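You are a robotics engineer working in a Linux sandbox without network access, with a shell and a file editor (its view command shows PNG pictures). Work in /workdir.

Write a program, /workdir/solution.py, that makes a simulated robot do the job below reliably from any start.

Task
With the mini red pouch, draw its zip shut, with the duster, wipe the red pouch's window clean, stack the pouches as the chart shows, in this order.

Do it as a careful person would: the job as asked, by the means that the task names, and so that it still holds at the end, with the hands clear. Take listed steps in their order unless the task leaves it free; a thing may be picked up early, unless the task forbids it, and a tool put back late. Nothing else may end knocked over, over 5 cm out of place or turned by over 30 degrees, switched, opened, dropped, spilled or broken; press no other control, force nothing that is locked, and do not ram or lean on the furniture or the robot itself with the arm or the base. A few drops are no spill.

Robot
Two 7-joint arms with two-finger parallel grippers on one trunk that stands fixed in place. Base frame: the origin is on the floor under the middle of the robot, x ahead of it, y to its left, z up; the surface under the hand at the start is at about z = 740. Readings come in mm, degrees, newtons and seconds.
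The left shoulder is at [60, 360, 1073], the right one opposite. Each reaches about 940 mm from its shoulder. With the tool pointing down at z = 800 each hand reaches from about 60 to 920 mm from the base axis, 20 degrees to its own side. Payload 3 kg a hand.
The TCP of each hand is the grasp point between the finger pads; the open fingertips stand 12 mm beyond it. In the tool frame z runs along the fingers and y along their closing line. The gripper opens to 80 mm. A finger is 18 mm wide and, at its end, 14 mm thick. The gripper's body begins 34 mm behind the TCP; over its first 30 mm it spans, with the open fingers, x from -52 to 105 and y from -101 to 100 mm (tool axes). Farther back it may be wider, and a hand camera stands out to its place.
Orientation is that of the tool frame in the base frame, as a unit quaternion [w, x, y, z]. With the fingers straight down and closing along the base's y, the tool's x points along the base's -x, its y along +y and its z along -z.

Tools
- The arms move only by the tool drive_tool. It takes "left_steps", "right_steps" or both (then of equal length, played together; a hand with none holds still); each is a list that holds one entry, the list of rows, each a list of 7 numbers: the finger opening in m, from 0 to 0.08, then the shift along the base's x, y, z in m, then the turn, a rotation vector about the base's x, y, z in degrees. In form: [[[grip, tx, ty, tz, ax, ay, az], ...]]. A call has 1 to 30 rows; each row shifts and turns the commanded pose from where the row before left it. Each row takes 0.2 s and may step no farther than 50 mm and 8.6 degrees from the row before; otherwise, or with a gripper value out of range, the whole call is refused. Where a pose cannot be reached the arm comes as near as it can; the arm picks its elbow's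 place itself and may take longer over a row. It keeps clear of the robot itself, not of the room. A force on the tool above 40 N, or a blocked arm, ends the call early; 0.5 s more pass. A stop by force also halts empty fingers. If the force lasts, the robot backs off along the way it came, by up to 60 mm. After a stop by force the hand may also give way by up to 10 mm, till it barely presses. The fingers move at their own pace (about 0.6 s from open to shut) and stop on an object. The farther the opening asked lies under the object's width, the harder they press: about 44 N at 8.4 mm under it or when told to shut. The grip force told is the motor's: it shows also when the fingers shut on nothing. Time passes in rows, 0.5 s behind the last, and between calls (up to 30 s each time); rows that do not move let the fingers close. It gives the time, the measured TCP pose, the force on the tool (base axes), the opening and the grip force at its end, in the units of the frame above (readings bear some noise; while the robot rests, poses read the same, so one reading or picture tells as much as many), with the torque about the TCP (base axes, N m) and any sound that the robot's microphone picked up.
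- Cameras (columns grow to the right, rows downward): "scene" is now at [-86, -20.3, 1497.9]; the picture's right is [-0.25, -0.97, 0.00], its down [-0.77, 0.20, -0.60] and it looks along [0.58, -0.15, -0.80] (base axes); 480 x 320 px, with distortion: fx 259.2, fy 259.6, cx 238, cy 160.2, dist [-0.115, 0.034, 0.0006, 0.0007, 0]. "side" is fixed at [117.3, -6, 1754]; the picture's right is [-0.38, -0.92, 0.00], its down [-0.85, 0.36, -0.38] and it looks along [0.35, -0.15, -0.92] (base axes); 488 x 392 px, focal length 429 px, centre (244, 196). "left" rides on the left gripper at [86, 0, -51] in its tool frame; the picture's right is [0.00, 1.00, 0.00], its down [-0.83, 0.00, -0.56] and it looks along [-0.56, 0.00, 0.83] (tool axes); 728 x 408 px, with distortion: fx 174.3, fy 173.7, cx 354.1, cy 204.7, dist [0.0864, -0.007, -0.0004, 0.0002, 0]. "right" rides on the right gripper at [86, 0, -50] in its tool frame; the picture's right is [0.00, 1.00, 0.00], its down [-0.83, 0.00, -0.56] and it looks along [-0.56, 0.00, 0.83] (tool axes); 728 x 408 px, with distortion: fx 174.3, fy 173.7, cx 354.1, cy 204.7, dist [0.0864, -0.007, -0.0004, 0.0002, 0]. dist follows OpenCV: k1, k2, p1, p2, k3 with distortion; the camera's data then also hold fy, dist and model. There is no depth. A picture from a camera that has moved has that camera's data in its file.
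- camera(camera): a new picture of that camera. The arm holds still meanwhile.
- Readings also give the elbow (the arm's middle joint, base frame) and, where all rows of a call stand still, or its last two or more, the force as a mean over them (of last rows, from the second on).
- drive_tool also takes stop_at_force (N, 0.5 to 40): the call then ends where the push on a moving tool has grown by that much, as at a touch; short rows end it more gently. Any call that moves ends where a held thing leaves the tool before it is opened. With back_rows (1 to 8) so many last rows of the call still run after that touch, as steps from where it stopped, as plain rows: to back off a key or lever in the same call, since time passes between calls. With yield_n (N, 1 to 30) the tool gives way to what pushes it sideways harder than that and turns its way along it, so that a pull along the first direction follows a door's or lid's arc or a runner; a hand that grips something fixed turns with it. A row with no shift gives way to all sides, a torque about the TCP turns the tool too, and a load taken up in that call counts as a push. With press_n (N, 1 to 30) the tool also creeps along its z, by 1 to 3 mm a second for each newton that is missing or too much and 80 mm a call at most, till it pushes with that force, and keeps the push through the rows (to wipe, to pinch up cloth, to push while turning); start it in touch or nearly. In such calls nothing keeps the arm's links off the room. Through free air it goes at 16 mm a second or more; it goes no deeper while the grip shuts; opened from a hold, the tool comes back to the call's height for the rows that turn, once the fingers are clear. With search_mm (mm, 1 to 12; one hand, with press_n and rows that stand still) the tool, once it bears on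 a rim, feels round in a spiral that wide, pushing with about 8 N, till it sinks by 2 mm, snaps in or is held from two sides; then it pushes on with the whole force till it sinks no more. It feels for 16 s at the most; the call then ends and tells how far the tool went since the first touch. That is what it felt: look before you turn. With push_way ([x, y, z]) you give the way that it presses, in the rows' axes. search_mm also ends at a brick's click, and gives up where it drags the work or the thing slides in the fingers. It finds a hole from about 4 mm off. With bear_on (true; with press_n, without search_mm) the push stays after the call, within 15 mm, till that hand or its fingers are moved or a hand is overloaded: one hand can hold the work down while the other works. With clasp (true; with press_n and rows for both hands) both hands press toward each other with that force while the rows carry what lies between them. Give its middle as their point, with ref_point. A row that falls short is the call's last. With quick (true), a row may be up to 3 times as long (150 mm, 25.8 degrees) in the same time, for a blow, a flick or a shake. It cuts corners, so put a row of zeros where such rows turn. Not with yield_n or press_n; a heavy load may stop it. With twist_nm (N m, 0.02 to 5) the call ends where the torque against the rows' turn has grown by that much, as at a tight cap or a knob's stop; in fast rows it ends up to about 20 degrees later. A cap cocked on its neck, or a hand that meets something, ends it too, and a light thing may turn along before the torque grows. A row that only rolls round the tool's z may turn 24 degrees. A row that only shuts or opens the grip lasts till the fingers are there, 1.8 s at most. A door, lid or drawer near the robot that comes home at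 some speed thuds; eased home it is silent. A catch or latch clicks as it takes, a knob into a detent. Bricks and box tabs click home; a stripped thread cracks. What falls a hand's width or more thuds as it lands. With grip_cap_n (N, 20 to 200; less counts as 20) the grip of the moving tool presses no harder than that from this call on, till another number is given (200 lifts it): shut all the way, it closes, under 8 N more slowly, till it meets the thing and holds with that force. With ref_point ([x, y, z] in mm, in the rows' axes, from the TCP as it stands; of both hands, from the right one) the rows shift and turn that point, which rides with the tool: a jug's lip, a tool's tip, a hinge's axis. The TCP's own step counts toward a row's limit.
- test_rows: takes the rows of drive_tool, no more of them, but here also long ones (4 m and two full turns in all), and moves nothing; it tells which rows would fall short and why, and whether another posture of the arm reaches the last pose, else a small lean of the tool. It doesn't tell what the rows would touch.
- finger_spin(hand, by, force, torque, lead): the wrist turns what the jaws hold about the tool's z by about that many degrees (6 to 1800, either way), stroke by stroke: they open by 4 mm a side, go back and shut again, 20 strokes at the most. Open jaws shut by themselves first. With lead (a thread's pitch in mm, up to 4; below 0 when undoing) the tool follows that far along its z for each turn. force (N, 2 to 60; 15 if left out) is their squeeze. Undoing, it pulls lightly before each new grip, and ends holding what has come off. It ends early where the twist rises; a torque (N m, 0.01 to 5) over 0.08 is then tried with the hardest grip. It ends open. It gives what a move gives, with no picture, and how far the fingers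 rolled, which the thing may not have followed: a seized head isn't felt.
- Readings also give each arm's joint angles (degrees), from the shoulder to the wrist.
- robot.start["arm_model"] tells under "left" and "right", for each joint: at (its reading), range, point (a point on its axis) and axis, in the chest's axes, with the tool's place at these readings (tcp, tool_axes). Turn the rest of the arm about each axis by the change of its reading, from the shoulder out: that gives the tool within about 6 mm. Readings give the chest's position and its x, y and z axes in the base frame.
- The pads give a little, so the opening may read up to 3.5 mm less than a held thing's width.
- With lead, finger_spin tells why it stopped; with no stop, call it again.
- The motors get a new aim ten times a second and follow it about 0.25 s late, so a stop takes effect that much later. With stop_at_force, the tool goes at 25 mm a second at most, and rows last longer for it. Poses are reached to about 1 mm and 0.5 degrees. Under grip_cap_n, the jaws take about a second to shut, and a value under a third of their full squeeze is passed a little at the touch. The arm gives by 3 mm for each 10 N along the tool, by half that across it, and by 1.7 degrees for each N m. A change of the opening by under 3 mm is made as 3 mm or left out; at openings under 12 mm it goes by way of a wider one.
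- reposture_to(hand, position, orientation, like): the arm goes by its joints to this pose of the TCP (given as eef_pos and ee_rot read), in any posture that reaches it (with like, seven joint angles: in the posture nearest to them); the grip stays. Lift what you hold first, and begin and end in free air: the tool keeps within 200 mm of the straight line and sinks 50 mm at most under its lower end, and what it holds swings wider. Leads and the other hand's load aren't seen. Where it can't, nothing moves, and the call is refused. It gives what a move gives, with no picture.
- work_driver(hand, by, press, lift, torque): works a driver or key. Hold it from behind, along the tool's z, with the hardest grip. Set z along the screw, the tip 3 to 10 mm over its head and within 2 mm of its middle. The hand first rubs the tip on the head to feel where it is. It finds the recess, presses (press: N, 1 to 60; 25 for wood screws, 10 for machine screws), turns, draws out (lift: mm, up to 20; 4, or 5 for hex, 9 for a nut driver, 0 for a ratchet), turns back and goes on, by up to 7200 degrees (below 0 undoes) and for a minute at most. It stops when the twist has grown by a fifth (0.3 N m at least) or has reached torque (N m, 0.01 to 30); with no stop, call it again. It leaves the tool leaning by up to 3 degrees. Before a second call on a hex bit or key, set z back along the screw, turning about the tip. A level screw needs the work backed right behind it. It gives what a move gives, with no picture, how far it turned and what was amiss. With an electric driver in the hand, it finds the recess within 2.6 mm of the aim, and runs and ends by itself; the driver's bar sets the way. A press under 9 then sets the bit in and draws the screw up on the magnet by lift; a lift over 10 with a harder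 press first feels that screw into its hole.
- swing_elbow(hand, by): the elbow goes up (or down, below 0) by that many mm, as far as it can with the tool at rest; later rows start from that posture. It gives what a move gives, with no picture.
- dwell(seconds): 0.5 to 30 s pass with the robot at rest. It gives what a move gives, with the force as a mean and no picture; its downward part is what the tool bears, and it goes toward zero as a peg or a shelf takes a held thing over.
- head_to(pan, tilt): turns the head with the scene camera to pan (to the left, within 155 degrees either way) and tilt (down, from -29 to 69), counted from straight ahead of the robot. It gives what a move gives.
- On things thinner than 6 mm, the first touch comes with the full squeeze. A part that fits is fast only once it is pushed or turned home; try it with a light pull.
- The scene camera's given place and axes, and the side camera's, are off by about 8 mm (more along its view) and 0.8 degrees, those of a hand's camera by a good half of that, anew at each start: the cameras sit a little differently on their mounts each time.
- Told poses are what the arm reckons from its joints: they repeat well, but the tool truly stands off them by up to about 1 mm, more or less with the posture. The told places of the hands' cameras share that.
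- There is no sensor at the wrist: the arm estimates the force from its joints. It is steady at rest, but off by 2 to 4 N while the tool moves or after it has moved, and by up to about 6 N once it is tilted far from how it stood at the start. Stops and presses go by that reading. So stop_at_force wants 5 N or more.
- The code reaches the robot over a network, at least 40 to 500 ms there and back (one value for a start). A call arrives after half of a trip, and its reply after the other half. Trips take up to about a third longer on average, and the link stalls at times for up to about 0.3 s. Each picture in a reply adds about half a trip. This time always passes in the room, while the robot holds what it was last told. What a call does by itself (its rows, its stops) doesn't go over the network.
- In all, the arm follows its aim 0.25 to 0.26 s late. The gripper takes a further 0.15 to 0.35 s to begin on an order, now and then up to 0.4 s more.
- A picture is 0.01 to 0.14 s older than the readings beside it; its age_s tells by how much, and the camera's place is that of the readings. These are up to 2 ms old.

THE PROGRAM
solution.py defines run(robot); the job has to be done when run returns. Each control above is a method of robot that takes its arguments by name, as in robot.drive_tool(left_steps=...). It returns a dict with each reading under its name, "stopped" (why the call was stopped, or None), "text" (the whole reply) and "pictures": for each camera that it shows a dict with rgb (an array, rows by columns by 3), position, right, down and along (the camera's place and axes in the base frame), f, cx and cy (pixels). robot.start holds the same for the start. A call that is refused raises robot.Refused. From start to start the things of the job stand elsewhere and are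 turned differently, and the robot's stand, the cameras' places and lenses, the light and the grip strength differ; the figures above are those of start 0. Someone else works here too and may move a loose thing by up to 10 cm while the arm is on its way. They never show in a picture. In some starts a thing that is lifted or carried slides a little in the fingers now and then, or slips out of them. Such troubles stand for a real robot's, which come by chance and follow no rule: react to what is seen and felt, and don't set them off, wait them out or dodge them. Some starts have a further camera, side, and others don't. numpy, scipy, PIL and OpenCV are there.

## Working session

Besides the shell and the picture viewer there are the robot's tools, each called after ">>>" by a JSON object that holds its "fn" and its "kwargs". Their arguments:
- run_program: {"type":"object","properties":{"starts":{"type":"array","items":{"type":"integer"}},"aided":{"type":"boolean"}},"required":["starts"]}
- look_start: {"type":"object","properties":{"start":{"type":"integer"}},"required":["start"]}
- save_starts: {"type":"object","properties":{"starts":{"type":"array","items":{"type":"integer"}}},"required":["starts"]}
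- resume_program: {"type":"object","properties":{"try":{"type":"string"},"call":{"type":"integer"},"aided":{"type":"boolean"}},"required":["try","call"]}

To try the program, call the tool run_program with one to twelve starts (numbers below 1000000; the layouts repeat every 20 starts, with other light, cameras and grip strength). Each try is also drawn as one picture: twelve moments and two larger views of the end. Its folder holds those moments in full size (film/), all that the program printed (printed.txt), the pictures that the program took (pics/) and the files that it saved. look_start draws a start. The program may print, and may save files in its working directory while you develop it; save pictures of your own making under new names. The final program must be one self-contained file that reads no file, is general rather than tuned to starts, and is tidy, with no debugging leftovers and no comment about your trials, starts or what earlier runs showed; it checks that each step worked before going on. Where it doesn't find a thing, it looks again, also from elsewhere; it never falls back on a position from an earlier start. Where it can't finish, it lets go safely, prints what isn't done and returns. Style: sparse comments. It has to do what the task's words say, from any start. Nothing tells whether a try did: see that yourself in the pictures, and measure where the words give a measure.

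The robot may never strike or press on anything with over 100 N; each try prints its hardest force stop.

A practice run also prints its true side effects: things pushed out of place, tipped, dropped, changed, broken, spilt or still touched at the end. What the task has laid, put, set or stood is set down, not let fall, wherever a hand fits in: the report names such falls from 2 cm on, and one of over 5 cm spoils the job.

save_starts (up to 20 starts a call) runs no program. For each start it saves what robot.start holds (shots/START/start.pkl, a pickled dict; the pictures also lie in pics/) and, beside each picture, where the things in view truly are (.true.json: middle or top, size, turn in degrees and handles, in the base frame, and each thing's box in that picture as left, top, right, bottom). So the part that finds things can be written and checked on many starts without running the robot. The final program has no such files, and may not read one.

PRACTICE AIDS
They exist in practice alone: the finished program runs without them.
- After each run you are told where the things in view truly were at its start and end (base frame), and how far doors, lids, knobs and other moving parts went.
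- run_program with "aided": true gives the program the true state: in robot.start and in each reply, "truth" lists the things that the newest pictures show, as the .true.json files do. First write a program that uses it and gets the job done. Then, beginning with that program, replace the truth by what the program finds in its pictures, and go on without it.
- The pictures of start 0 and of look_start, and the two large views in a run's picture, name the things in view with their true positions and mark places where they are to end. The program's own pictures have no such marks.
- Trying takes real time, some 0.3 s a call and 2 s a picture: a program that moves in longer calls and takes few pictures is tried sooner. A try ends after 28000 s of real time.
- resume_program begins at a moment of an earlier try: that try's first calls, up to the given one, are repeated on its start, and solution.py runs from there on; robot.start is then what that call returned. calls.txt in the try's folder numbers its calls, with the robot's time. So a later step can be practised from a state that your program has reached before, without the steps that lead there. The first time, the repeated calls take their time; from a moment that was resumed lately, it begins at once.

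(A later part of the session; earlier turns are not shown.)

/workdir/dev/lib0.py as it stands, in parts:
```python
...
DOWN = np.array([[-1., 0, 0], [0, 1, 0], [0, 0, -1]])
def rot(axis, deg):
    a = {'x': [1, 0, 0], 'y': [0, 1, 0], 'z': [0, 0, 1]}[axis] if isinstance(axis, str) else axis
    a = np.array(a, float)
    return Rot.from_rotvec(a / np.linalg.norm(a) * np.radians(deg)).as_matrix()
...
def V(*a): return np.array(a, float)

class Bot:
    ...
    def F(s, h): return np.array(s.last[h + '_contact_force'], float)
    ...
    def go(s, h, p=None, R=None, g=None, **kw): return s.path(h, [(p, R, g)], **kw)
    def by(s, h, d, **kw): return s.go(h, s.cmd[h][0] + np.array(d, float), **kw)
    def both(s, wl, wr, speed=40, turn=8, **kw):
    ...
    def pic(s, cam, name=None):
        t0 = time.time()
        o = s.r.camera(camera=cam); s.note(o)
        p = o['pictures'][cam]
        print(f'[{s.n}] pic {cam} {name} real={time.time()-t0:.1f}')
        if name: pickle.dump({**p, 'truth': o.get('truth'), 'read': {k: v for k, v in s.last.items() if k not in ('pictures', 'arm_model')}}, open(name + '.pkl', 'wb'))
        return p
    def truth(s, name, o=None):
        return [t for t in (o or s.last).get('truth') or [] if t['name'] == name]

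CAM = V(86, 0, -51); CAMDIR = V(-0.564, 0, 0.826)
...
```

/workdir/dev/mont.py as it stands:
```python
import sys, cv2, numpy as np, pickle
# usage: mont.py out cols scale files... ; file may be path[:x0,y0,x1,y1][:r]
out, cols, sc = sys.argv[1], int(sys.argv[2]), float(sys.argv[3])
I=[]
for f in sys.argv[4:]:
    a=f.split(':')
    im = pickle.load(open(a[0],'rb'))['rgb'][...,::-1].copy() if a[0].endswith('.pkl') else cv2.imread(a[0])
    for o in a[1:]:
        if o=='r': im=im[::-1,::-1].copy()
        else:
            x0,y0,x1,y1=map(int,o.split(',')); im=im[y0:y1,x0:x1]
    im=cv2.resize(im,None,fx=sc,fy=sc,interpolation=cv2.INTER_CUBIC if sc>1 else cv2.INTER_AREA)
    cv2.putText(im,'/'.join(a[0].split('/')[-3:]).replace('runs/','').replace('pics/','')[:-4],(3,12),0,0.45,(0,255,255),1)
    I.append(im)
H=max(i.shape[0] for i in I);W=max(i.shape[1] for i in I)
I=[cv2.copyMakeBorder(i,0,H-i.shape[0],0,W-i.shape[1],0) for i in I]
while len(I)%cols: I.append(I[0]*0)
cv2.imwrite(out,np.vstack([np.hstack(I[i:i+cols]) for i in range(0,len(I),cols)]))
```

View /workdir/tmp/m1.png

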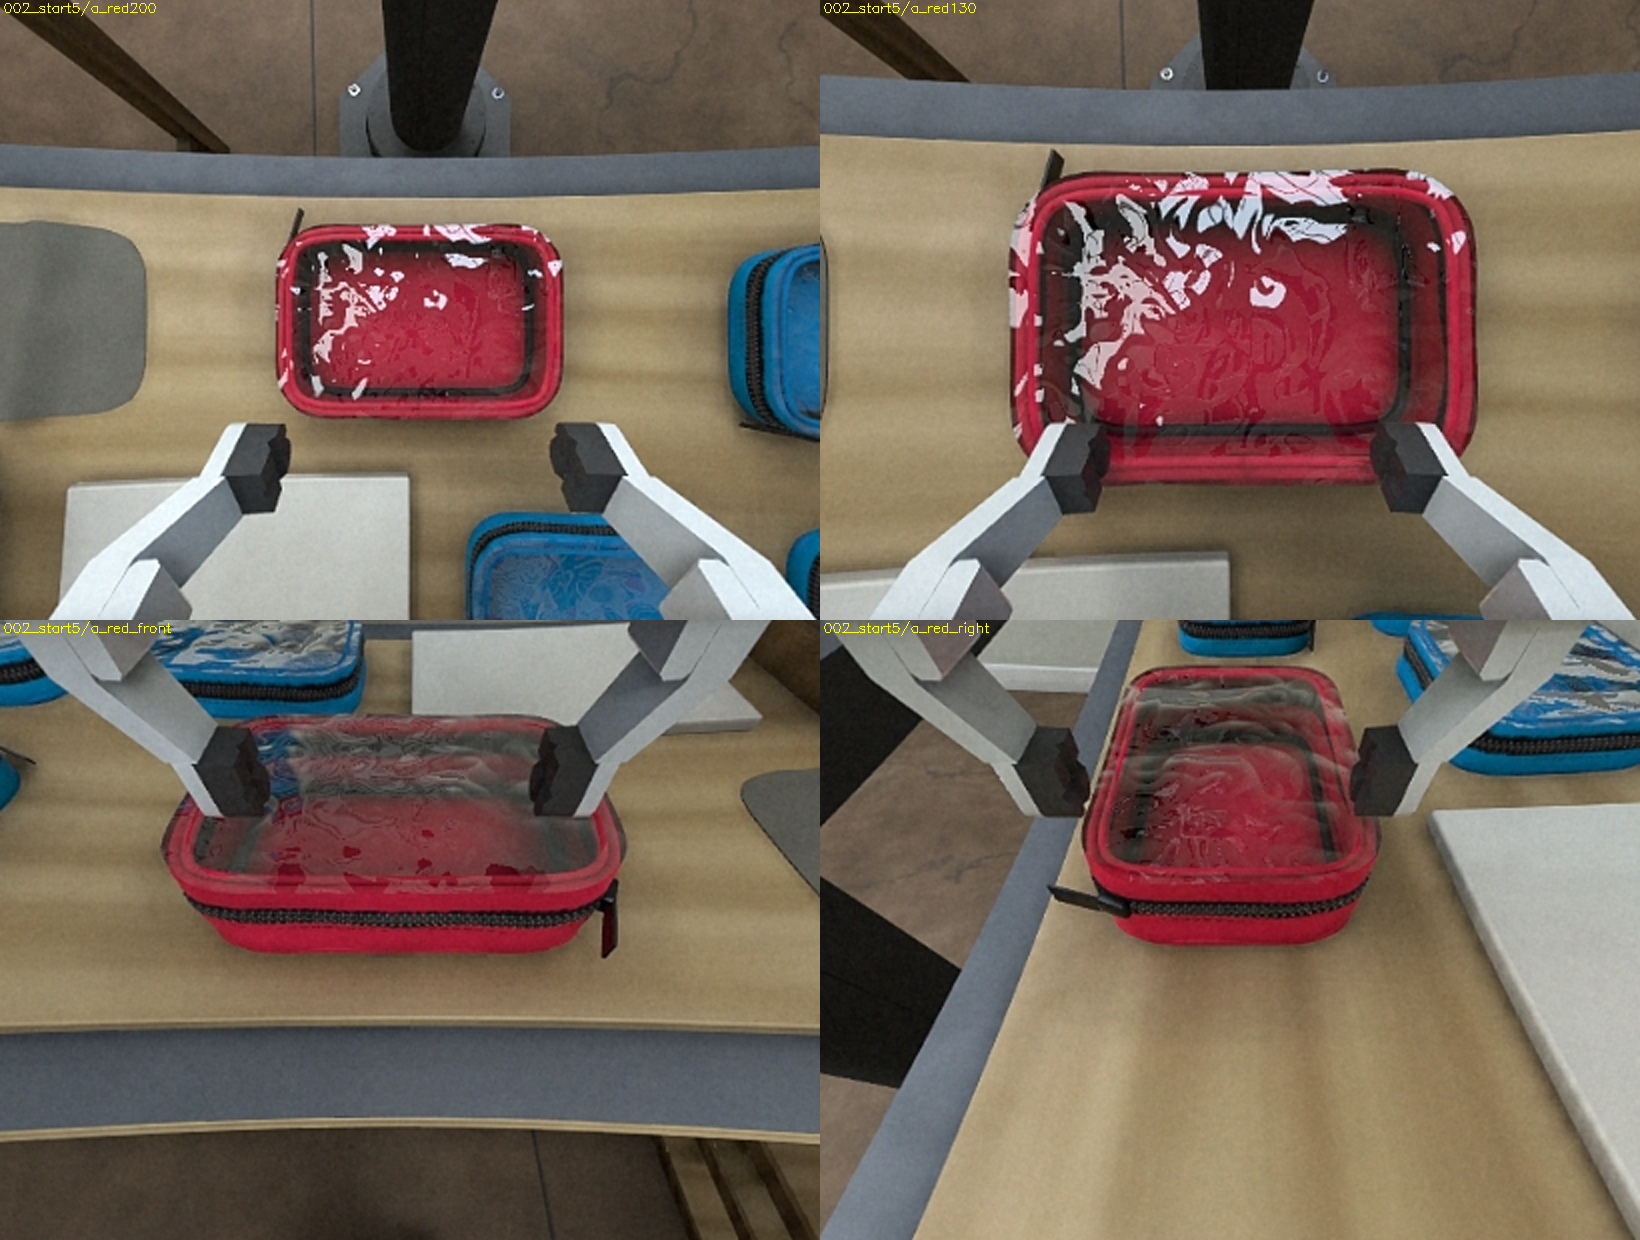

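View /workdir/tmp/m2.png

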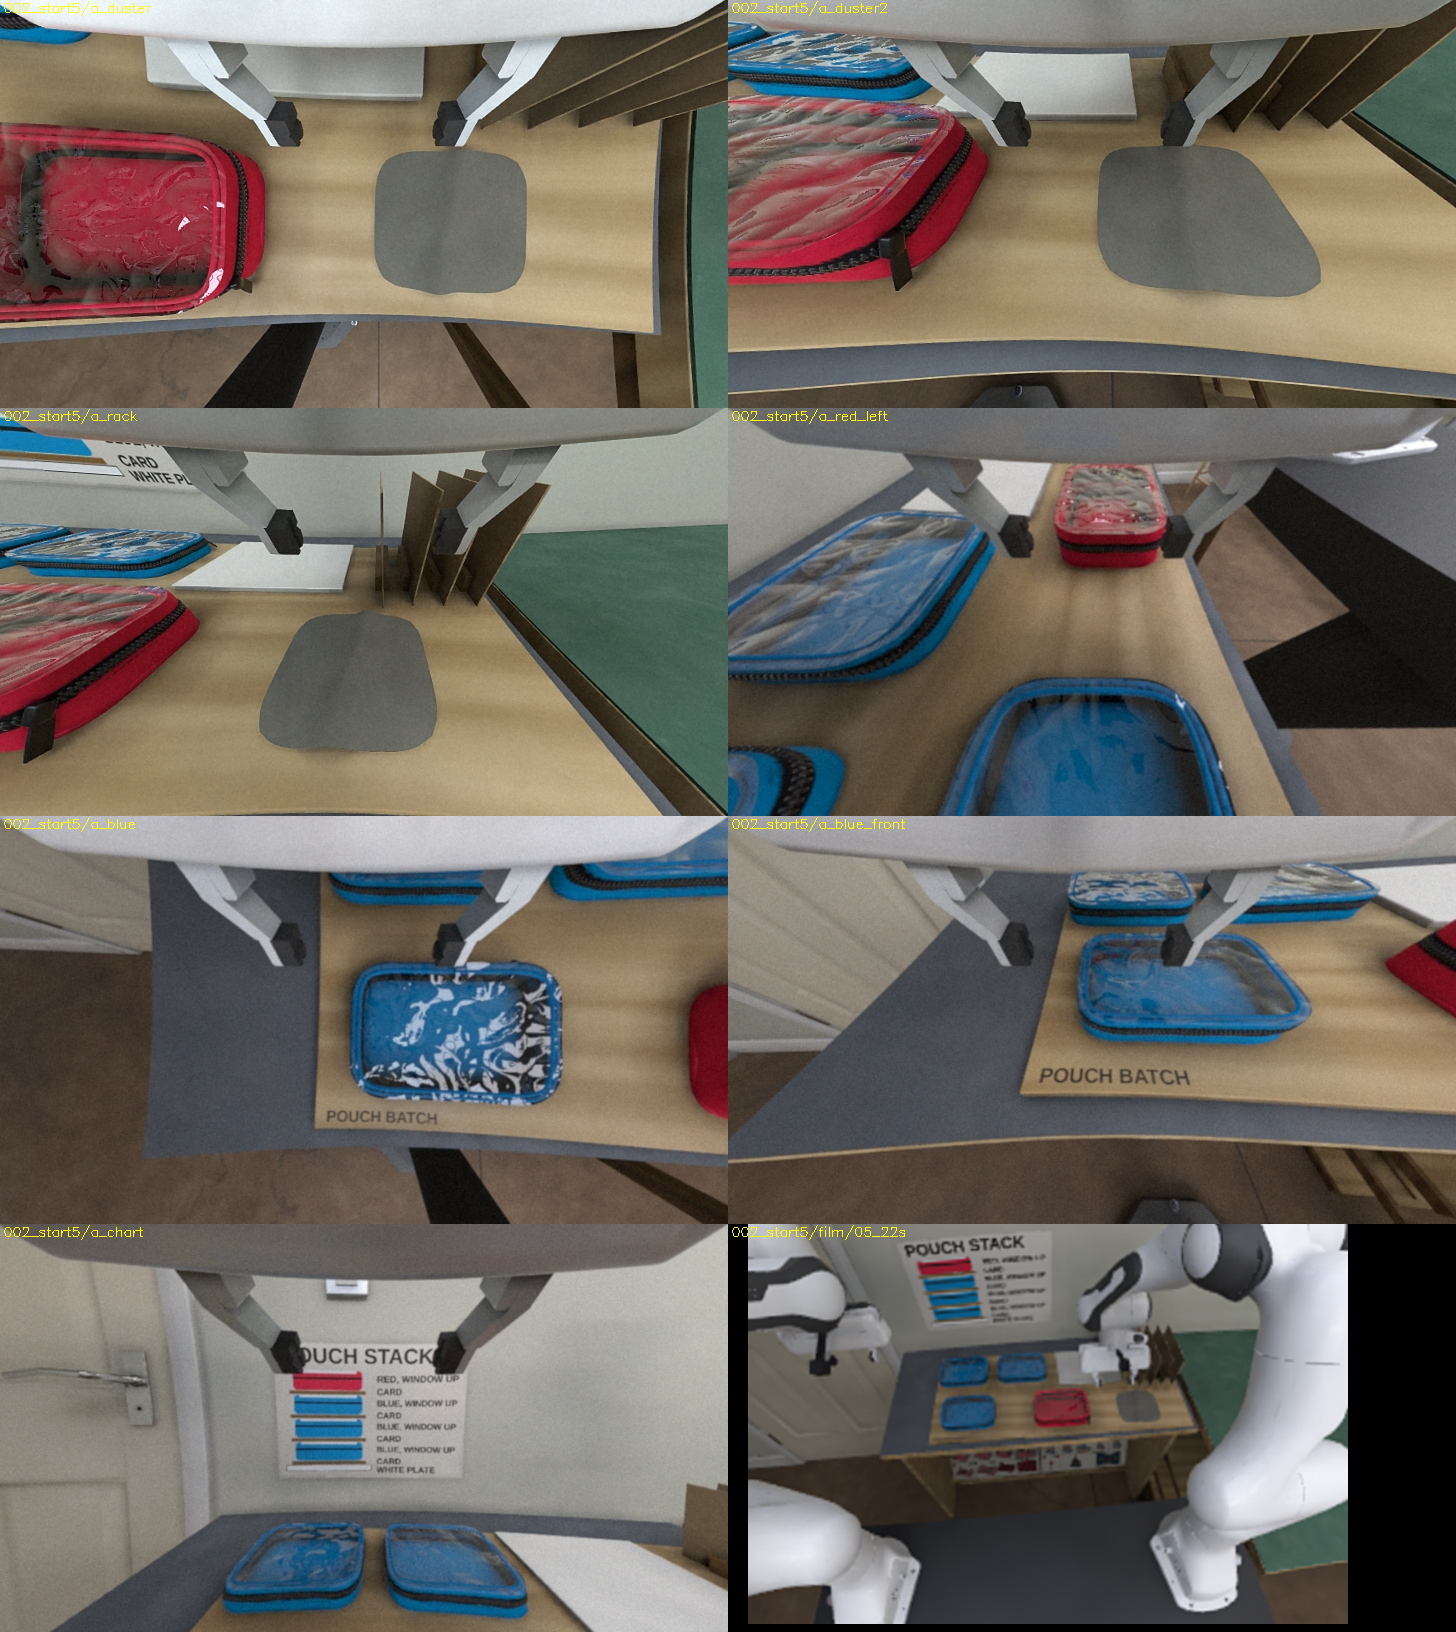

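```bash
cd /workdir && cat > dev/e2.py <<'E'
def tr(b, name, near):
    T = b.truth(name)
    if T:
        t = min(T, key=lambda t: np.linalg.norm(np.array(t['centre'][:2]) - near[:2])); print('      ', {k: v for k, v in t.items() if k not in ('name', 'box')})
def run(robot):
    b = Bot(robot)
    red = V(467, -42, 770); blue = V(480, 228, 761)
    o = b.both([(V(420, 350, 1050),)], [(V(420, -200, 1000),)])
    R1 = rot('y', -25) @ DOWN
    def camat(c, R): return np.array(c, float) - R @ CAM
    b.go('right', camat((385, -90, 900), R1), R1)
    b.go('right', camat((385, -90, 820), R1), R1); b.pic('right', 'b_front')
    R2 = rot('z', 90) @ rot('y', -40) @ DOWN
    b.go('right', camat((450, -160, 900), R2), R2)
    b.go('right', camat((450, -160, 800), R2), R2); b.pic('right', 'b_right')
    R3 = rot('z', 150) @ rot('y', -40) @ DOWN
    b.go('right', camat((450, -160, 950), R2), R2)
    b.go('right', camat((550, -130, 950), R3), R3)
    b.go('right', camat((550, -130, 810), R3), R3); b.pic('right', 'b_backright')
    b.go('right', camat((550, -130, 950), R3), R3)
    b.go('right', V(420, -400, 1050), DOWN)
    R4 = rot('z', -90) @ rot('y', -40) @ DOWN
    b.go('left', camat((467, 80, 920), R4), R4)
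    b.go('left', camat((467, 80, 810), R4), R4); b.pic('left', 'b_left')
    b.go('left', camat((467, 80, 920), R4), R4)
    b.go('left', V(480, 228, 850), DOWN, 0)
    R5 = rot('z', 90) @ rot('y', -30) @ DOWN
    b.go('right', camat((480, -40, 950), R5), R5)
    b.go('right', camat((480, -40, 830), R5), R5)
    b.go('left', V(480, 228, 790)); b.pic('right', 'b_blue0'); tr(b, 'mini blue pouch', blue)
    for z in (786, 784, 782, 780, 777, 774, 770):
        o = b.go('left', V(480, 228, z), wait=3); tr(b, 'mini blue pouch', blue)
        if o['stopped'] or b.F('left')[2] > 18: break
    b.pic('right', 'b_blue1'); b.pic('left', 'b_blue1l'); tr(b, 'mini blue pouch', blue)
    b.go('left', V(480, 228, 800), wait=3); b.pic('left', 'b_blue2l'); tr(b, 'mini blue pouch', blue)
E
cat dev/lib0.py dev/e2.py > solution.py
```

```text
(no output)
```

>>> {"fn": "run_program", "kwargs": {"starts": [5], "aided": true}}

```text
start 5: the program ran to its end; ended at 52 s after 33 calls; force stops 0; side effects: none; picture: runs/003_start5/film.png
truly, at the start (base frame, mm): mini red pouch middle [467.0, -42.0, 768.0]; duster middle [470.0, -270.0, 751.0], its own corners [[519.0, -322.0, 750.0], [520.0, -217.0, 750.0], [421.0, -218.0, 750.0], [420.0, -322.0, 750.0]], 100% lying open; packing card middle [625.0, -293.0, 804.0], turned 0.0 degrees; packing card middle [625.0, -329.0, 804.0], turned 0.0 degrees; packing card middle [625.0, -365.0, 804.0], turned 0.0 degrees; packing card middle [625.0, -401.0, 804.0], turned 0.0 degrees; mini blue pouch middle [480.0, 228.0, 761.0]; mini blue pouch middle [645.0, 253.0, 761.0]; mini blue pouch middle [645.0, 66.0, 761.0]; white stacking plate middle [640.0, -145.0, 753.0], turned -90.0 degrees; pouch batch board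 middle [555.0, -40.0, 755.0], turned -90.0 degrees
truly, at the end (base frame, mm): mini red pouch middle [467.0, -42.0, 768.0]; duster middle [470.0, -270.0, 751.0], its own corners [[519.0, -322.0, 750.0], [520.0, -217.0, 750.0], [421.0, -218.0, 750.0], [420.0, -322.0, 750.0]], 100% lying open; packing card middle [625.0, -293.0, 804.0], turned 0.0 degrees; packing card middle [625.0, -329.0, 804.0], turned 0.0 degrees; packing card middle [625.0, -365.0, 804.0], turned 0.0 degrees; packing card middle [625.0, -401.0, 804.0], turned 0.0 degrees; mini blue pouch middle [481.0, 228.0, 761.0]; mini blue pouch middle [645.0, 253.0, 761.0]; mini blue pouch middle [645.0, 66.0, 761.0]; white stacking plate middle [640.0, -145.0, 753.0], turned -90.0 degrees; pouch batch board middle [555.0, -40.0, 755.0], turned -90.0 degrees
'corners': [[435.0, 300.0, 757.0], [435.0, 160.0, 764.0], [537.0, 157.0, 750.0], [526.0, 301.0, 757.0]], 'top_z': 772.0}
[25] t=41.0 left pos=[480.2 227.3 781.8] err=[ 0.2 -0.7 -0.2] rerr=[0. 0. 0.] F=[ 1.6  0.8 -0.3] open=0.0 gf=28.1 q=[83.7, 39.4, -56.0, 141.0, 68.1, 34.5, -29.3] stop=None snd=None real=3.7
       {'centre': [480.0, 228.0, 761.0], 'corners': [[435.0, 300.0, 757.0], [435.0, 160.0, 764.0], [538.0, 157.0, 750.0], [526.0, 301.0, 757.0]], 'top_z': 772.0}
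[26] t=42.6 left pos=[479.2 228.2 780.1] err=[-0.8  0.2  0.1] rerr=[-0.  -0.1  0. ] F=[1.5 0.6 0.1] open=0.0 gf=28.8 q=[83.4, 39.5, -55.6, 141.0, 68.6, 34.3, -29.7] stop=None snd=None real=4.9
       {'centre': [480.0, 228.0, 761.0], 'corners': [[435.0, 300.0, 757.0], [435.0, 160.0, 764.0], [539.0, 157.0, 750.0], [526.0, 301.0, 757.0]], 'top_z': 772.0}
[27] t=44.3 left pos=[480.3 228.3 777. ] err=[0.3 0.3 0. ] rerr=[ 0.   0.1 -0. ] F=[0.8 0.7 1. ] open=0.0 gf=28.7 q=[82.8, 40.0, -54.9, 140.6, 69.1, 34.2, -30.0] stop=None snd=None real=3.8
       {'centre': [481.0, 229.0, 760.0], 'corners': [[435.0, 300.0, 757.0], [436.0, 161.0, 764.0], [539.0, 157.0, 750.0], [526.0, 301.0, 757.0]], 'top_z': 772.0}
[28] t=46.7 left pos=[480.3 228.5 773.5] err=[ 0.3  0.5 -0.5] rerr=[0. 0. 0.] F=[0.5 0.5 1.5] open=0.0 gf=28.6 q=[82.2, 40.3, -54.2, 140.4, 69.7, 34.0, -30.4] stop=None snd=None real=6.0
       {'centre': [481.0, 228.0, 760.0], 'corners': [[435.0, 300.0, 757.0], [436.0, 161.0, 764.0], [542.0, 158.0, 750.0], [526.0, 301.0, 757.0]], 'top_z': 772.0}
[29] t=48.4 left pos=[480.2 227.4 770.1] err=[ 0.2 -0.6  0.1] rerr=[ 0.1 -0.  -0. ] F=[0.  1.4 2.2] open=0.0 gf=28.6 q=[81.7, 40.7, -53.5, 140.1, 70.2, 33.8, -30.6] stop=None snd=None real=5.7
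       {'centre': [481.0, 228.0, 759.0], 'corners': [[435.0, 300.0, 757.0], [436.0, 160.0, 764.0], [544.0, 158.0, 750.0], [526.0, 300.0, 757.0]], 'top_z': 772.0}
[30] pic right b_blue1 real=2.5
[31] pic left b_blue1l real=2.7
       {'centre': [481.0, 228.0, 759.0], 'corners': [[435.0, 300.0, 757.0], [436.0, 160.0, 764.0], [545.0, 159.0, 750.0], [526.0, 300.0, 757.0]], 'top_z': 772.0}
[32] t=51.0 left pos=[479.4 228.2 799.1] err=[-0.6  0.2 -0.9] rerr=[-0.1  0.   0. ] F=[ 1.3  1.  -1.6] open=0.0 gf=29.5 q=[86.8, 37.5, -59.9, 142.3, 65.0, 35.4, -27.3] stop=None snd=None real=4.9
[33] pic left b_blue2l real=2.0
       {'centre': [481.0, 228.0, 761.0], 'corners': [[435.0, 300.0, 757.0], [436.0, 160.0, 764.0], [546.0, 160.0, 750.0], [526.0, 301.0, 757.0]], 'top_z': 773.0}
```

```bash
cd /workdir && R=runs/003_start5; python3 dev/mont.py tmp/m1.png 2 1.7 $R/b_front.pkl:120,0,600,330:r $R/b_right.pkl:120,0,600,330:r $R/b_backright.pkl:120,0,600,330:r $R/b_left.pkl:120,0,600,330:r $R/b_blue1.pkl:120,0,600,330:r $R/b_blue1l.pkl:120,0,600,330:r; cut -c1-200 $R/printed.txt | head -24
```

```text
[1] t=3.0 left pos=[ 420.9  349.5 1050.6] err=[ 0.9 -0.5  0.6] rerr=[0. 0. 0.] F=[-0.1  0.9 -0.2] open=79.9 gf=0.2 q=[18.2, -33.4, -15.8, 153.0, -10.0, 59.8, 10.0] stop=None snd=None real=3.6
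[1] t=3.0 right pos=[ 419.5 -200.8  999.9] err=[-0.5 -0.8 -0.1] rerr=[0. 0. 0.] F=[-0.3  0.4  1.4] open=79.9 gf=0.1 q=[11.0, -21.9, 13.1, 152.4, 6.4, 49.1, 19.0] stop=None snd=None real=3.6
[2] t=5.0 right pos=[484.6 -88.3 890.7] err=[0.1 1.7 0.6] rerr=[-0.2 -0.3 -0.2] F=[ 0.1 -0.5  1.9] open=79.9 gf=0.1 q=[3.8, 9.0, 25.1, 142.6, -68.0, 16.8, 92.1] stop=None snd=None real=2.2
[3] t=6.4 right pos=[485.1 -90.9 809. ] err=[ 0.6 -0.9 -1.1] rerr=[ 0.   0.2 -0.1] F=[0.1 0.6 1.6] open=79.9 gf=0.2 q=[11.4, 22.6, 15.9, 135.8, -92.6, 16.3, 114.4] stop=None snd=None real=1.7
[4] pic right b_front real=2.6
[5] t=10.2 right pos=[449.7 -61.2 915.9] err=[-0.3  0.1 -0.3] rerr=[-0.2 -0.   0.5] F=[-1.2  0.5 -0.8] open=79.9 gf=0.0 q=[-22.2, 33.1, 43.9, 119.5, -145.2, -29.1, 74.4] stop=None snd=None real=4.8
[6] t=11.6 right pos=[449.8 -60.4 816. ] err=[-0.2  0.9 -0.2] rerr=[ 0.3 -0.1  0. ] F=[-1.7 -1.5  0.9] open=79.9 gf=0.1 q=[-21.8, 48.5, 40.8, 118.5, -145.2, -18.9, 63.6] stop=None snd=None real=1.9
[7] pic right b_right real=2.3
[8] t=13.8 right pos=[450.6 -61.6 967. ] err=[ 0.6 -0.3  0.8] rerr=[-0.2  0.4 -0.4] F=[-1.3 -0.8 -0.8] open=79.9 gf=0.0 q=[-29.4, 30.2, 55.1, 117.2, -155.4, -32.8, 89.7] stop=None snd=None real=2.6
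[9] t=14.9 right pos=[449.2 -61.7 966.2] err=[-15.4  19.   -0. ] rerr=[ -0.1  -0.2 -58.7] F=[ 0.7 -1.3 -0.9] open=79.9 gf=0.1 q=[-32.3, 33.6, 60.7, 116.0, -164.2, -32.6, 96.3] stop=None snd=None real=
[10] t=15.9 right pos=[449.5 -61.9 961.8] err=[-15.1  18.8 135.6] rerr=[  0.3   0.1 -57.5] F=[-1.3 -1.4 -2. ] open=79.9 gf=0.0 q=[-32.1, 34.9, 60.4, 115.8, -164.6, -32.7, 95.0] stop=None snd=None real
[11] pic right b_backright real=1.5
[12] t=17.4 right pos=[448.5 -62.  960.8] err=[-16.1  18.7  -5.4] rerr=[  0.6  -0.5 -56.7] F=[-1.5 -0.1  0.6] open=79.9 gf=0.1 q=[-32.0, 35.1, 60.4, 115.8, -164.8, -32.7, 94.1] stop=None snd=None real
[13] t=19.1 right pos=[ 440.7 -139.7  980. ] err=[ 20.7 260.3 -70. ] rerr=[ 24.6 -24.8  68.2] F=[ 0.   0.9 -0.1] open=79.9 gf=0.0 q=[-50.3, 21.9, 69.9, 125.5, -163.6, -32.6, 112.3] stop=None snd=None 
[14] t=23.3 left pos=[466.1 -16.3 936.1] err=[-0.9  2.4 -0.1] rerr=[-0.2 -0.2 -0.1] F=[-1.5  1.7 -2.4] open=79.9 gf=0.0 q=[90.6, 13.2, -52.6, 134.1, 82.4, 39.7, -117.6] stop=None snd=None real=4.5
[15] t=25.5 left pos=[466.9 -20.2 826.4] err=[-0.1 -1.5  0.2] rerr=[-0.   0.3 -0. ] F=[ 1.2  2.9 -1.4] open=79.9 gf=0.0 q=[83.2, 32.7, -45.0, 129.4, 102.3, 48.3, -131.3] stop=None snd=None real=3.7
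[16] pic left b_left real=2.0
[17] t=27.5 left pos=[466.6 -18.8 936.8] err=[-0.4 -0.1  0.6] rerr=[0.2 0.1 0.1] F=[ 0.2  1.5 -2.2] open=79.9 gf=0.2 q=[92.5, 14.2, -54.5, 133.6, 82.4, 40.3, -116.5] stop=None snd=None real=1.8
[18] t=31.0 left pos=[479.4 227.5 849.1] err=[-0.6 -0.5 -0.9] rerr=[0.  0.  0.1] F=[-0.7  0.   0.3] open=0.0 gf=28.5 q=[97.4, 33.0, -72.9, 144.6, 55.6, 39.1, -21.0] stop=None snd=None real=3.8
[19] t=32.6 right pos=[459.1 -39.6 962.3] err=[-20.9 -99.6  13.5] rerr=[ 2.1  1.8 -9.3] F=[-0.8  0.1 -0.6] open=79.9 gf=0.1 q=[-14.7, 26.1, 46.6, 112.0, -164.8, -32.5, 114.0] stop=None snd=None real=3
[20] t=34.4 right pos=[480.2  59.9 828.5] err=[ 0.2 -0.1 -0.3] rerr=[-0.6  0.   0.2] F=[-1.2  0.1 -0.9] open=79.9 gf=0.0 q=[21.9, 45.9, 13.9, 92.1, -149.5, -31.0, 95.4] stop=None snd=None real=2.7
[21] t=35.7 left pos=[479.7 228.1 790.3] err=[-0.3  0.1  0.3] rerr=[ 0.1  0.  -0.2] F=[ 1.2  0.4 -1.2] open=0.0 gf=28.9 q=[85.2, 38.5, -57.9, 141.6, 66.6, 35.0, -28.4] stop=None snd=None real=2.4
[22] pic right b_blue0 real=2.3
       {'centre': [480.0, 228.0, 761.0], 'corners': [[435.0, 300.0, 757.0], [435.0, 160.0, 764.0], [534.0, 156.0, 750.0], [526.0, 301.0, 757.0]], 'top_z': 773.0}
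```

View /workdir/tmp/m1.png

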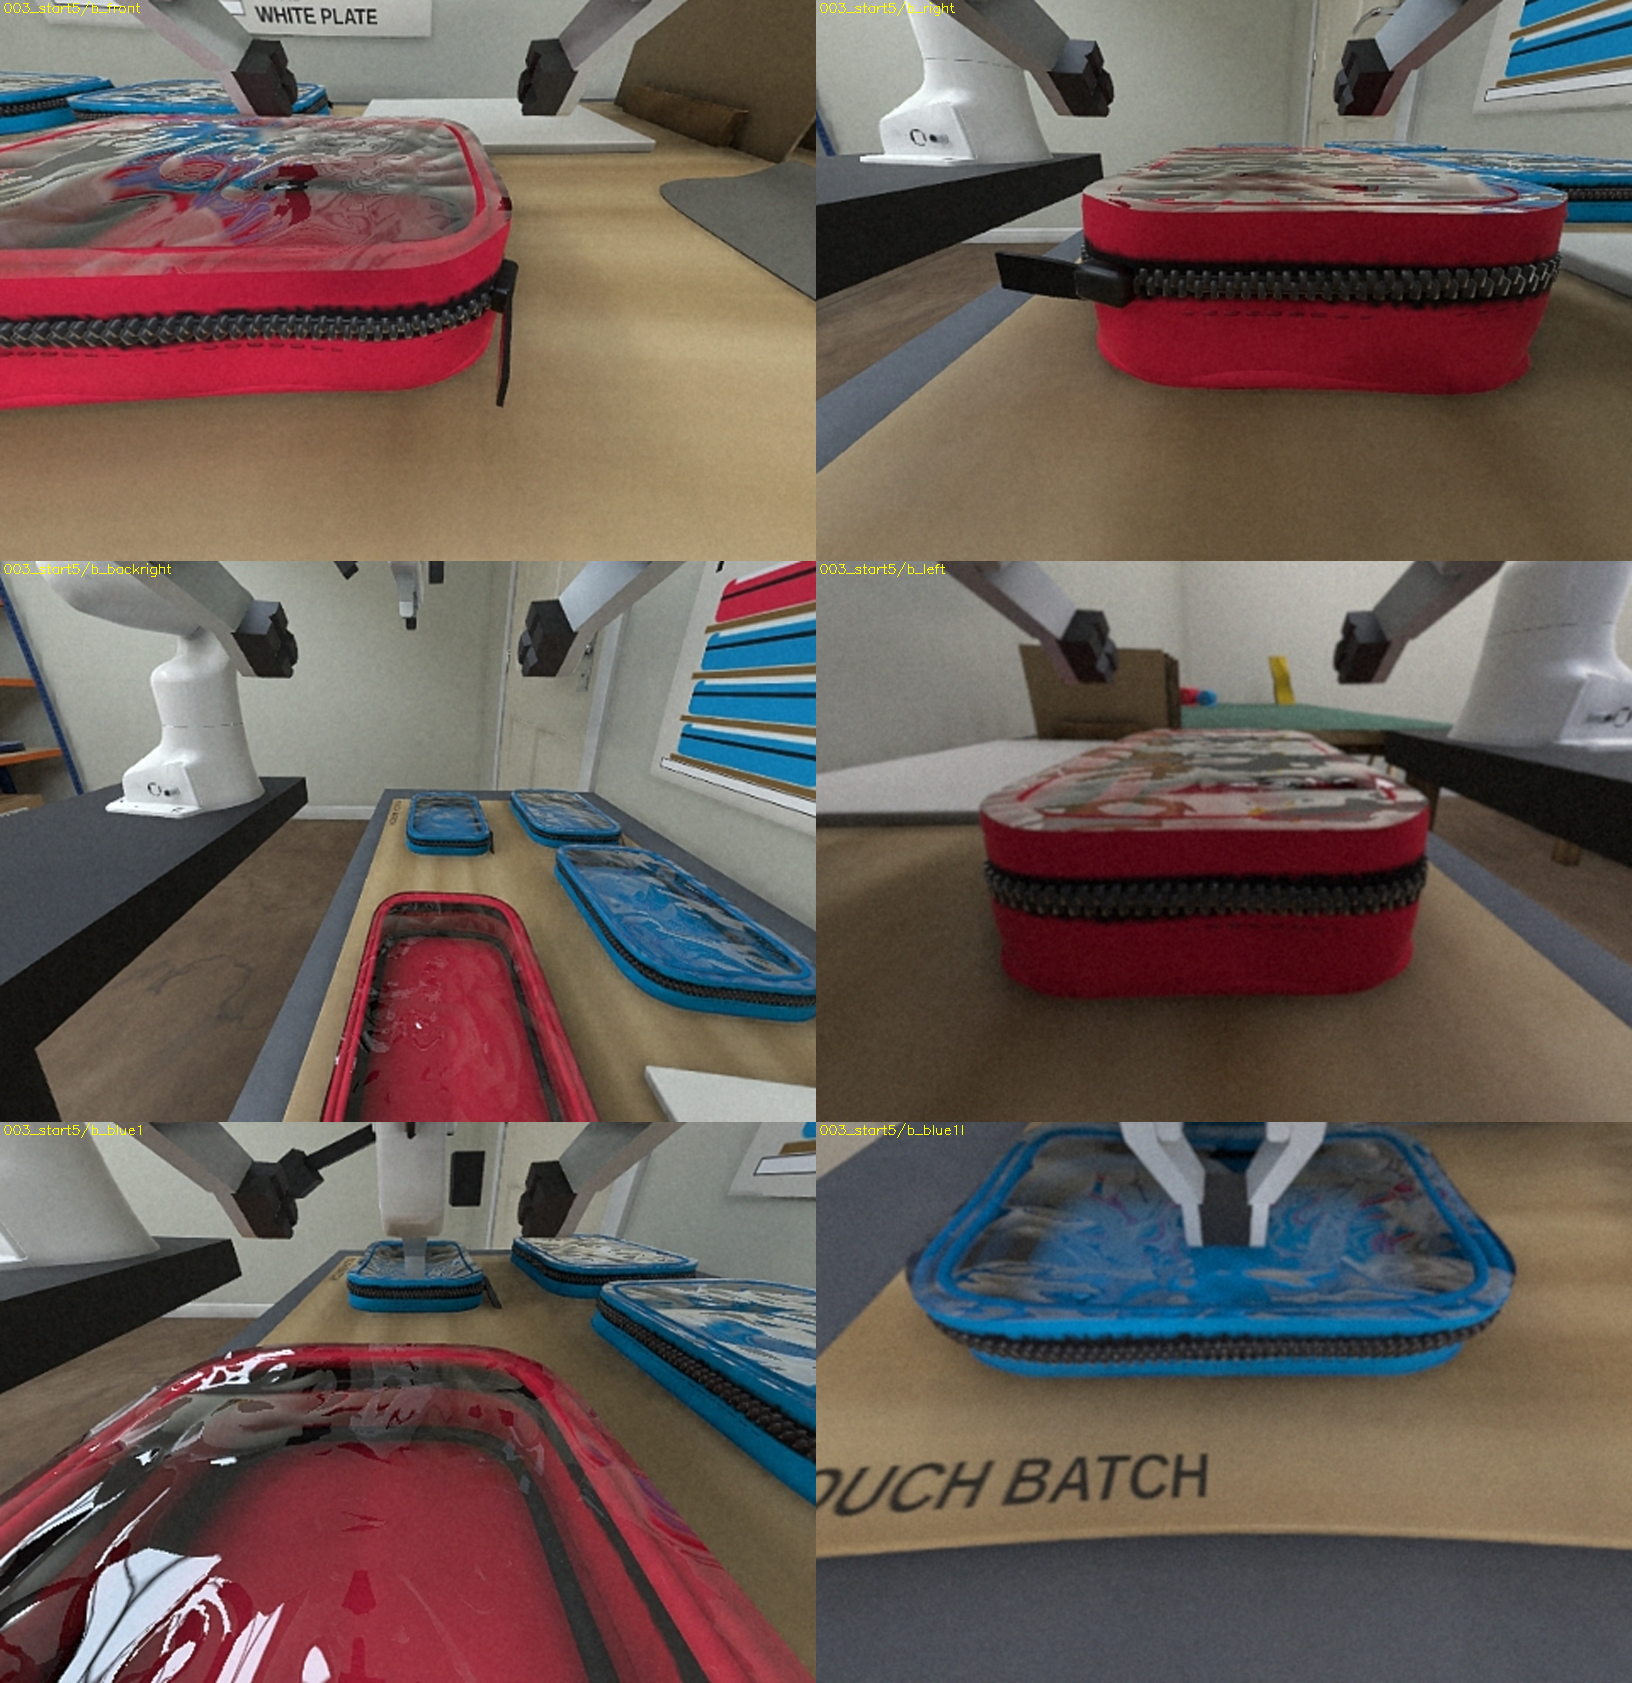

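```bash
cd /workdir && R=runs/003_start5; python3 dev/mont.py tmp/m1.png 1 4 $R/b_front.pkl:280,80,660,200:r $R/b_right.pkl:140,90,520,210:r $R/b_left.pkl:180,70,560,190:r $R/b_blue1.pkl:100,200,480,320:r
```

```text
(no output)
```

View /workdir/tmp/m1.png

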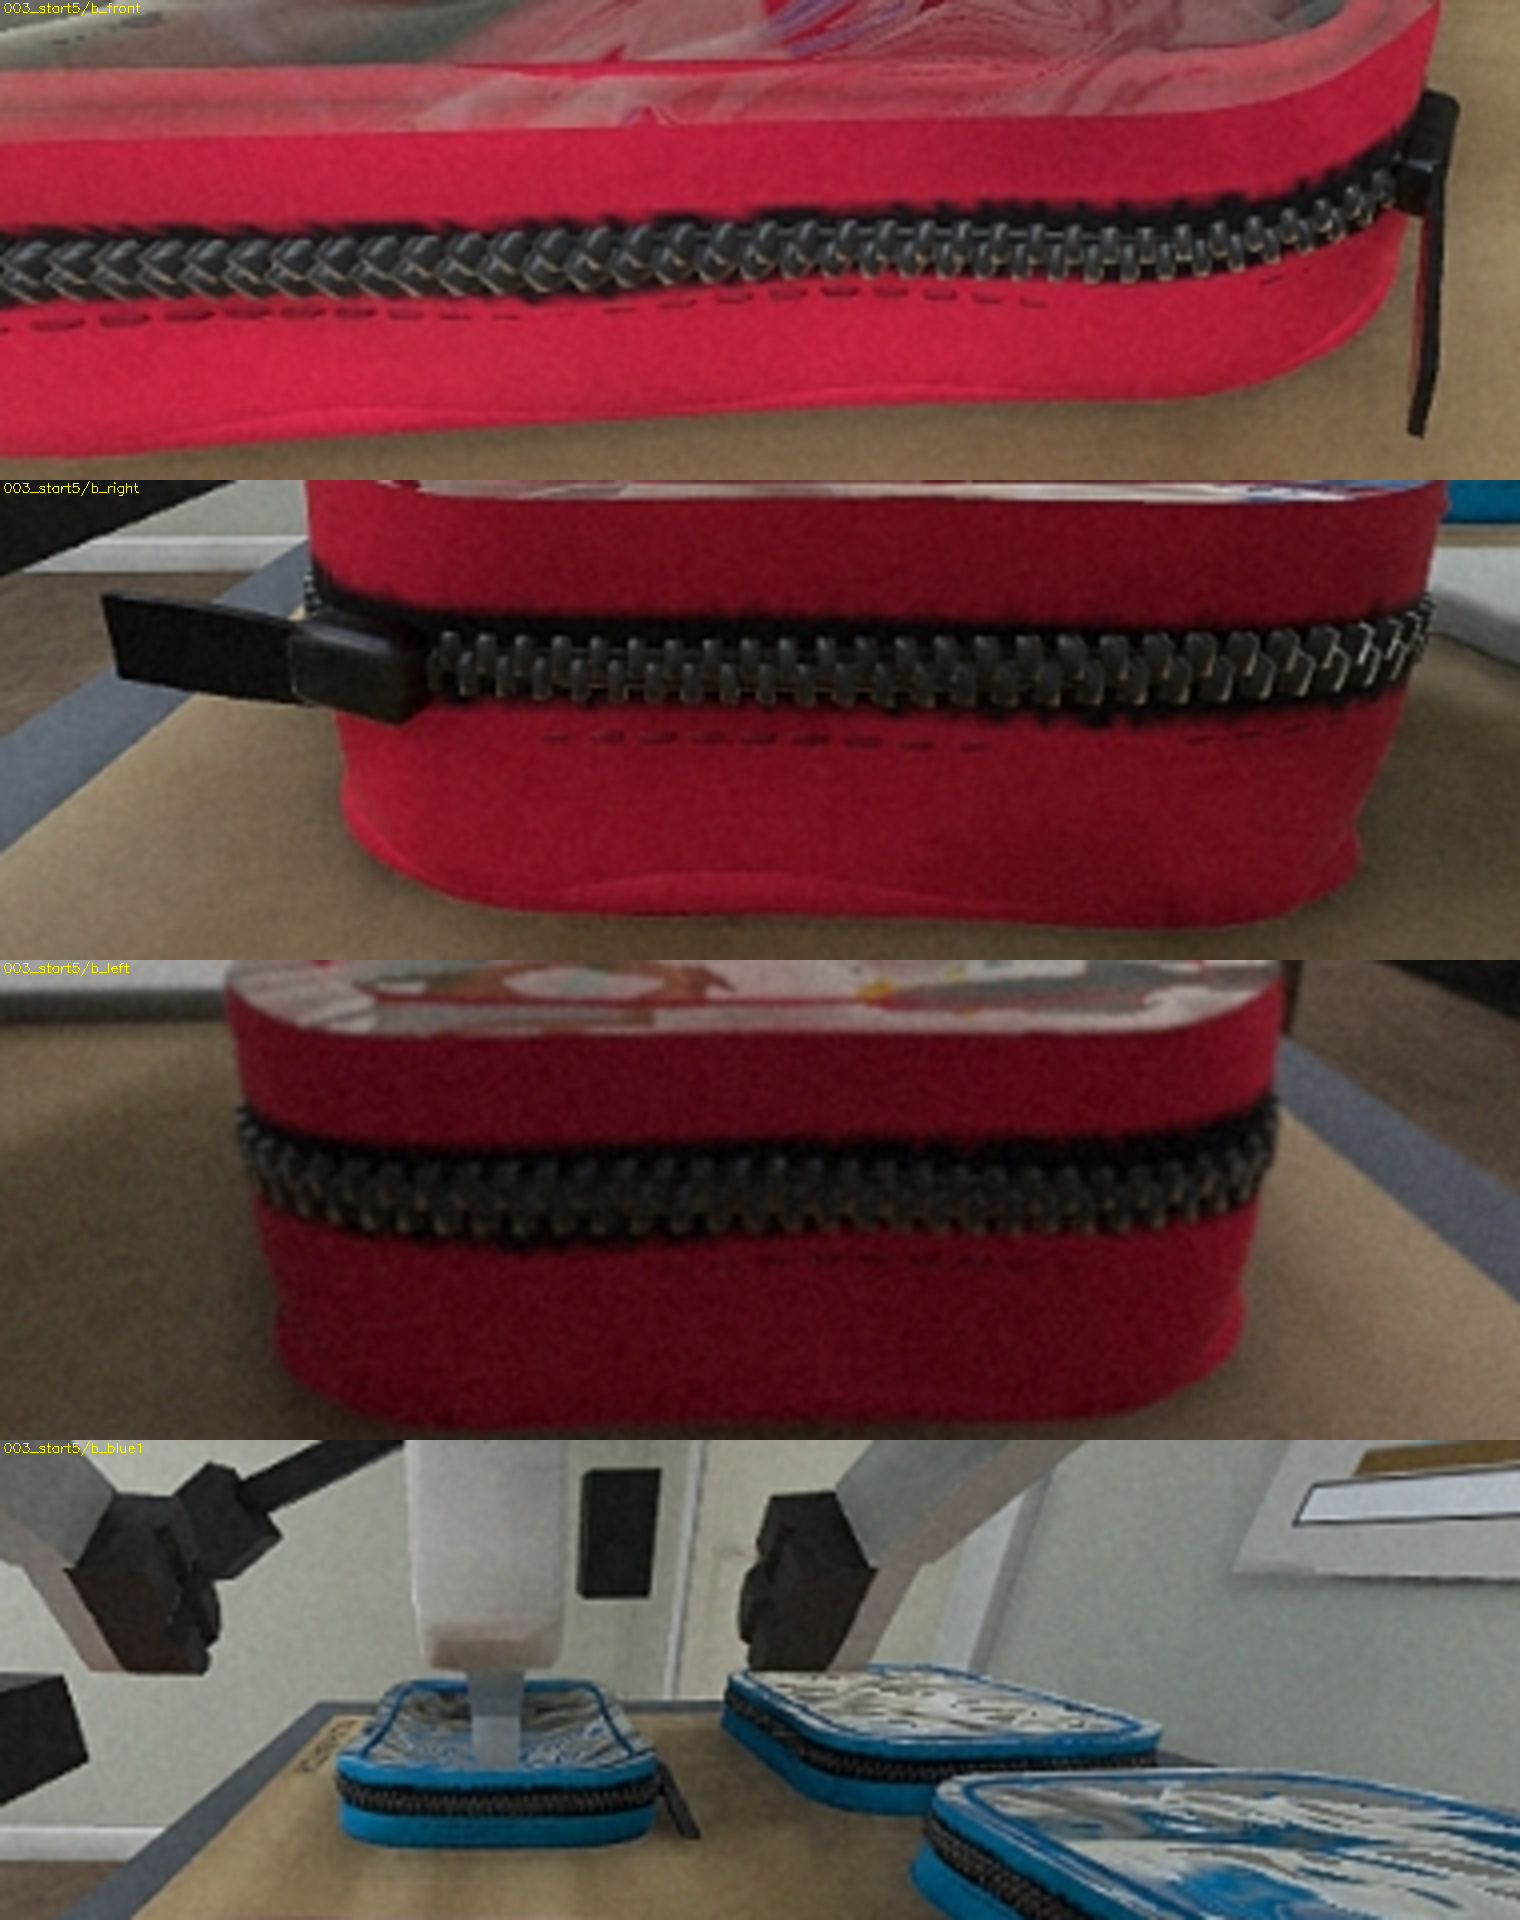

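```bash
cd /workdir && cat >> dev/lib0.py <<'E'
def camat(c, R): return np.array(c, float) - R @ CAM
def tr(b, name, near):
    T = b.truth(name)
    if T:
        t = min(T, key=lambda t: np.linalg.norm(np.array(t['centre'][:2]) - np.array(near[:2]))); print('      ', {k: v for k, v in t.items() if k not in ('name', 'box')})
        return t
def Rz(a): return rot('z', a)
E
cat > dev/e3.py <<'E'
def run(robot):
    b = Bot(robot)
    red = V(467, -42, 770); blue = V(480, 230, 761); B = 'mini blue pouch'
    o = b.both([(V(480, 230, 900),)], [(V(480, -100, 950), Rz(90) @ DOWN)])
    R3 = Rz(170) @ rot('y', -30) @ DOWN
    b.go('right', camat((570, -70, 950), R3), R3)
    b.go('right', camat((570, -70, 815), R3), R3); b.pic('right', 'c_back')
    b.go('right', V(480, -20, 900), Rz(90) @ DOWN)
    b.go('right', V(480, 60, 815)); b.pic('right', 'c0')
    # wall pinch at the long near side
    Rp = Rz(-90) @ DOWN
    b.go('left', V(436, 230, 800), Rp, 30)
    b.go('left', V(436, 230, 768), speed=8, wait=2); tr(b, B, blue); b.pic('right', 'c1'); b.pic('left', 'c1l')
    b.go('left', g=0, wait=5, grip_cap_n=20); tr(b, B, blue); b.pic('right', 'c2'); b.pic('left', 'c2l')
    b.by('left', (0, 0, 50), speed=10, wait=2); tr(b, B, blue); b.pic('right', 'c3'); b.pic('left', 'c3l')
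    b.by('left', (0, 0, -50), speed=10, wait=2); tr(b, B, blue)
    b.go('left', g=30, wait=3); tr(b, B, blue)
    b.by('left', (0, 0, 50), speed=10, wait=2); t = tr(b, B, blue); b.pic('right', 'c4')
    # window pinch
    c = V(*t['centre'][:2], 0)
    b.go('left', c + V(0, 0, 800), g=40)
    b.go('left', c + V(0, 0, 768), speed=8, wait=2); tr(b, B, blue)
    b.go('left', g=0, wait=5); tr(b, B, blue); b.pic('right', 'c5'); b.pic('left', 'c5l')
    b.by('left', (0, 0, 50), speed=10, wait=2); tr(b, B, blue); b.pic('right', 'c6'); b.pic('left', 'c6l')
E
cat dev/lib0.py dev/e3.py > solution.py
```

```text
(no output)
```

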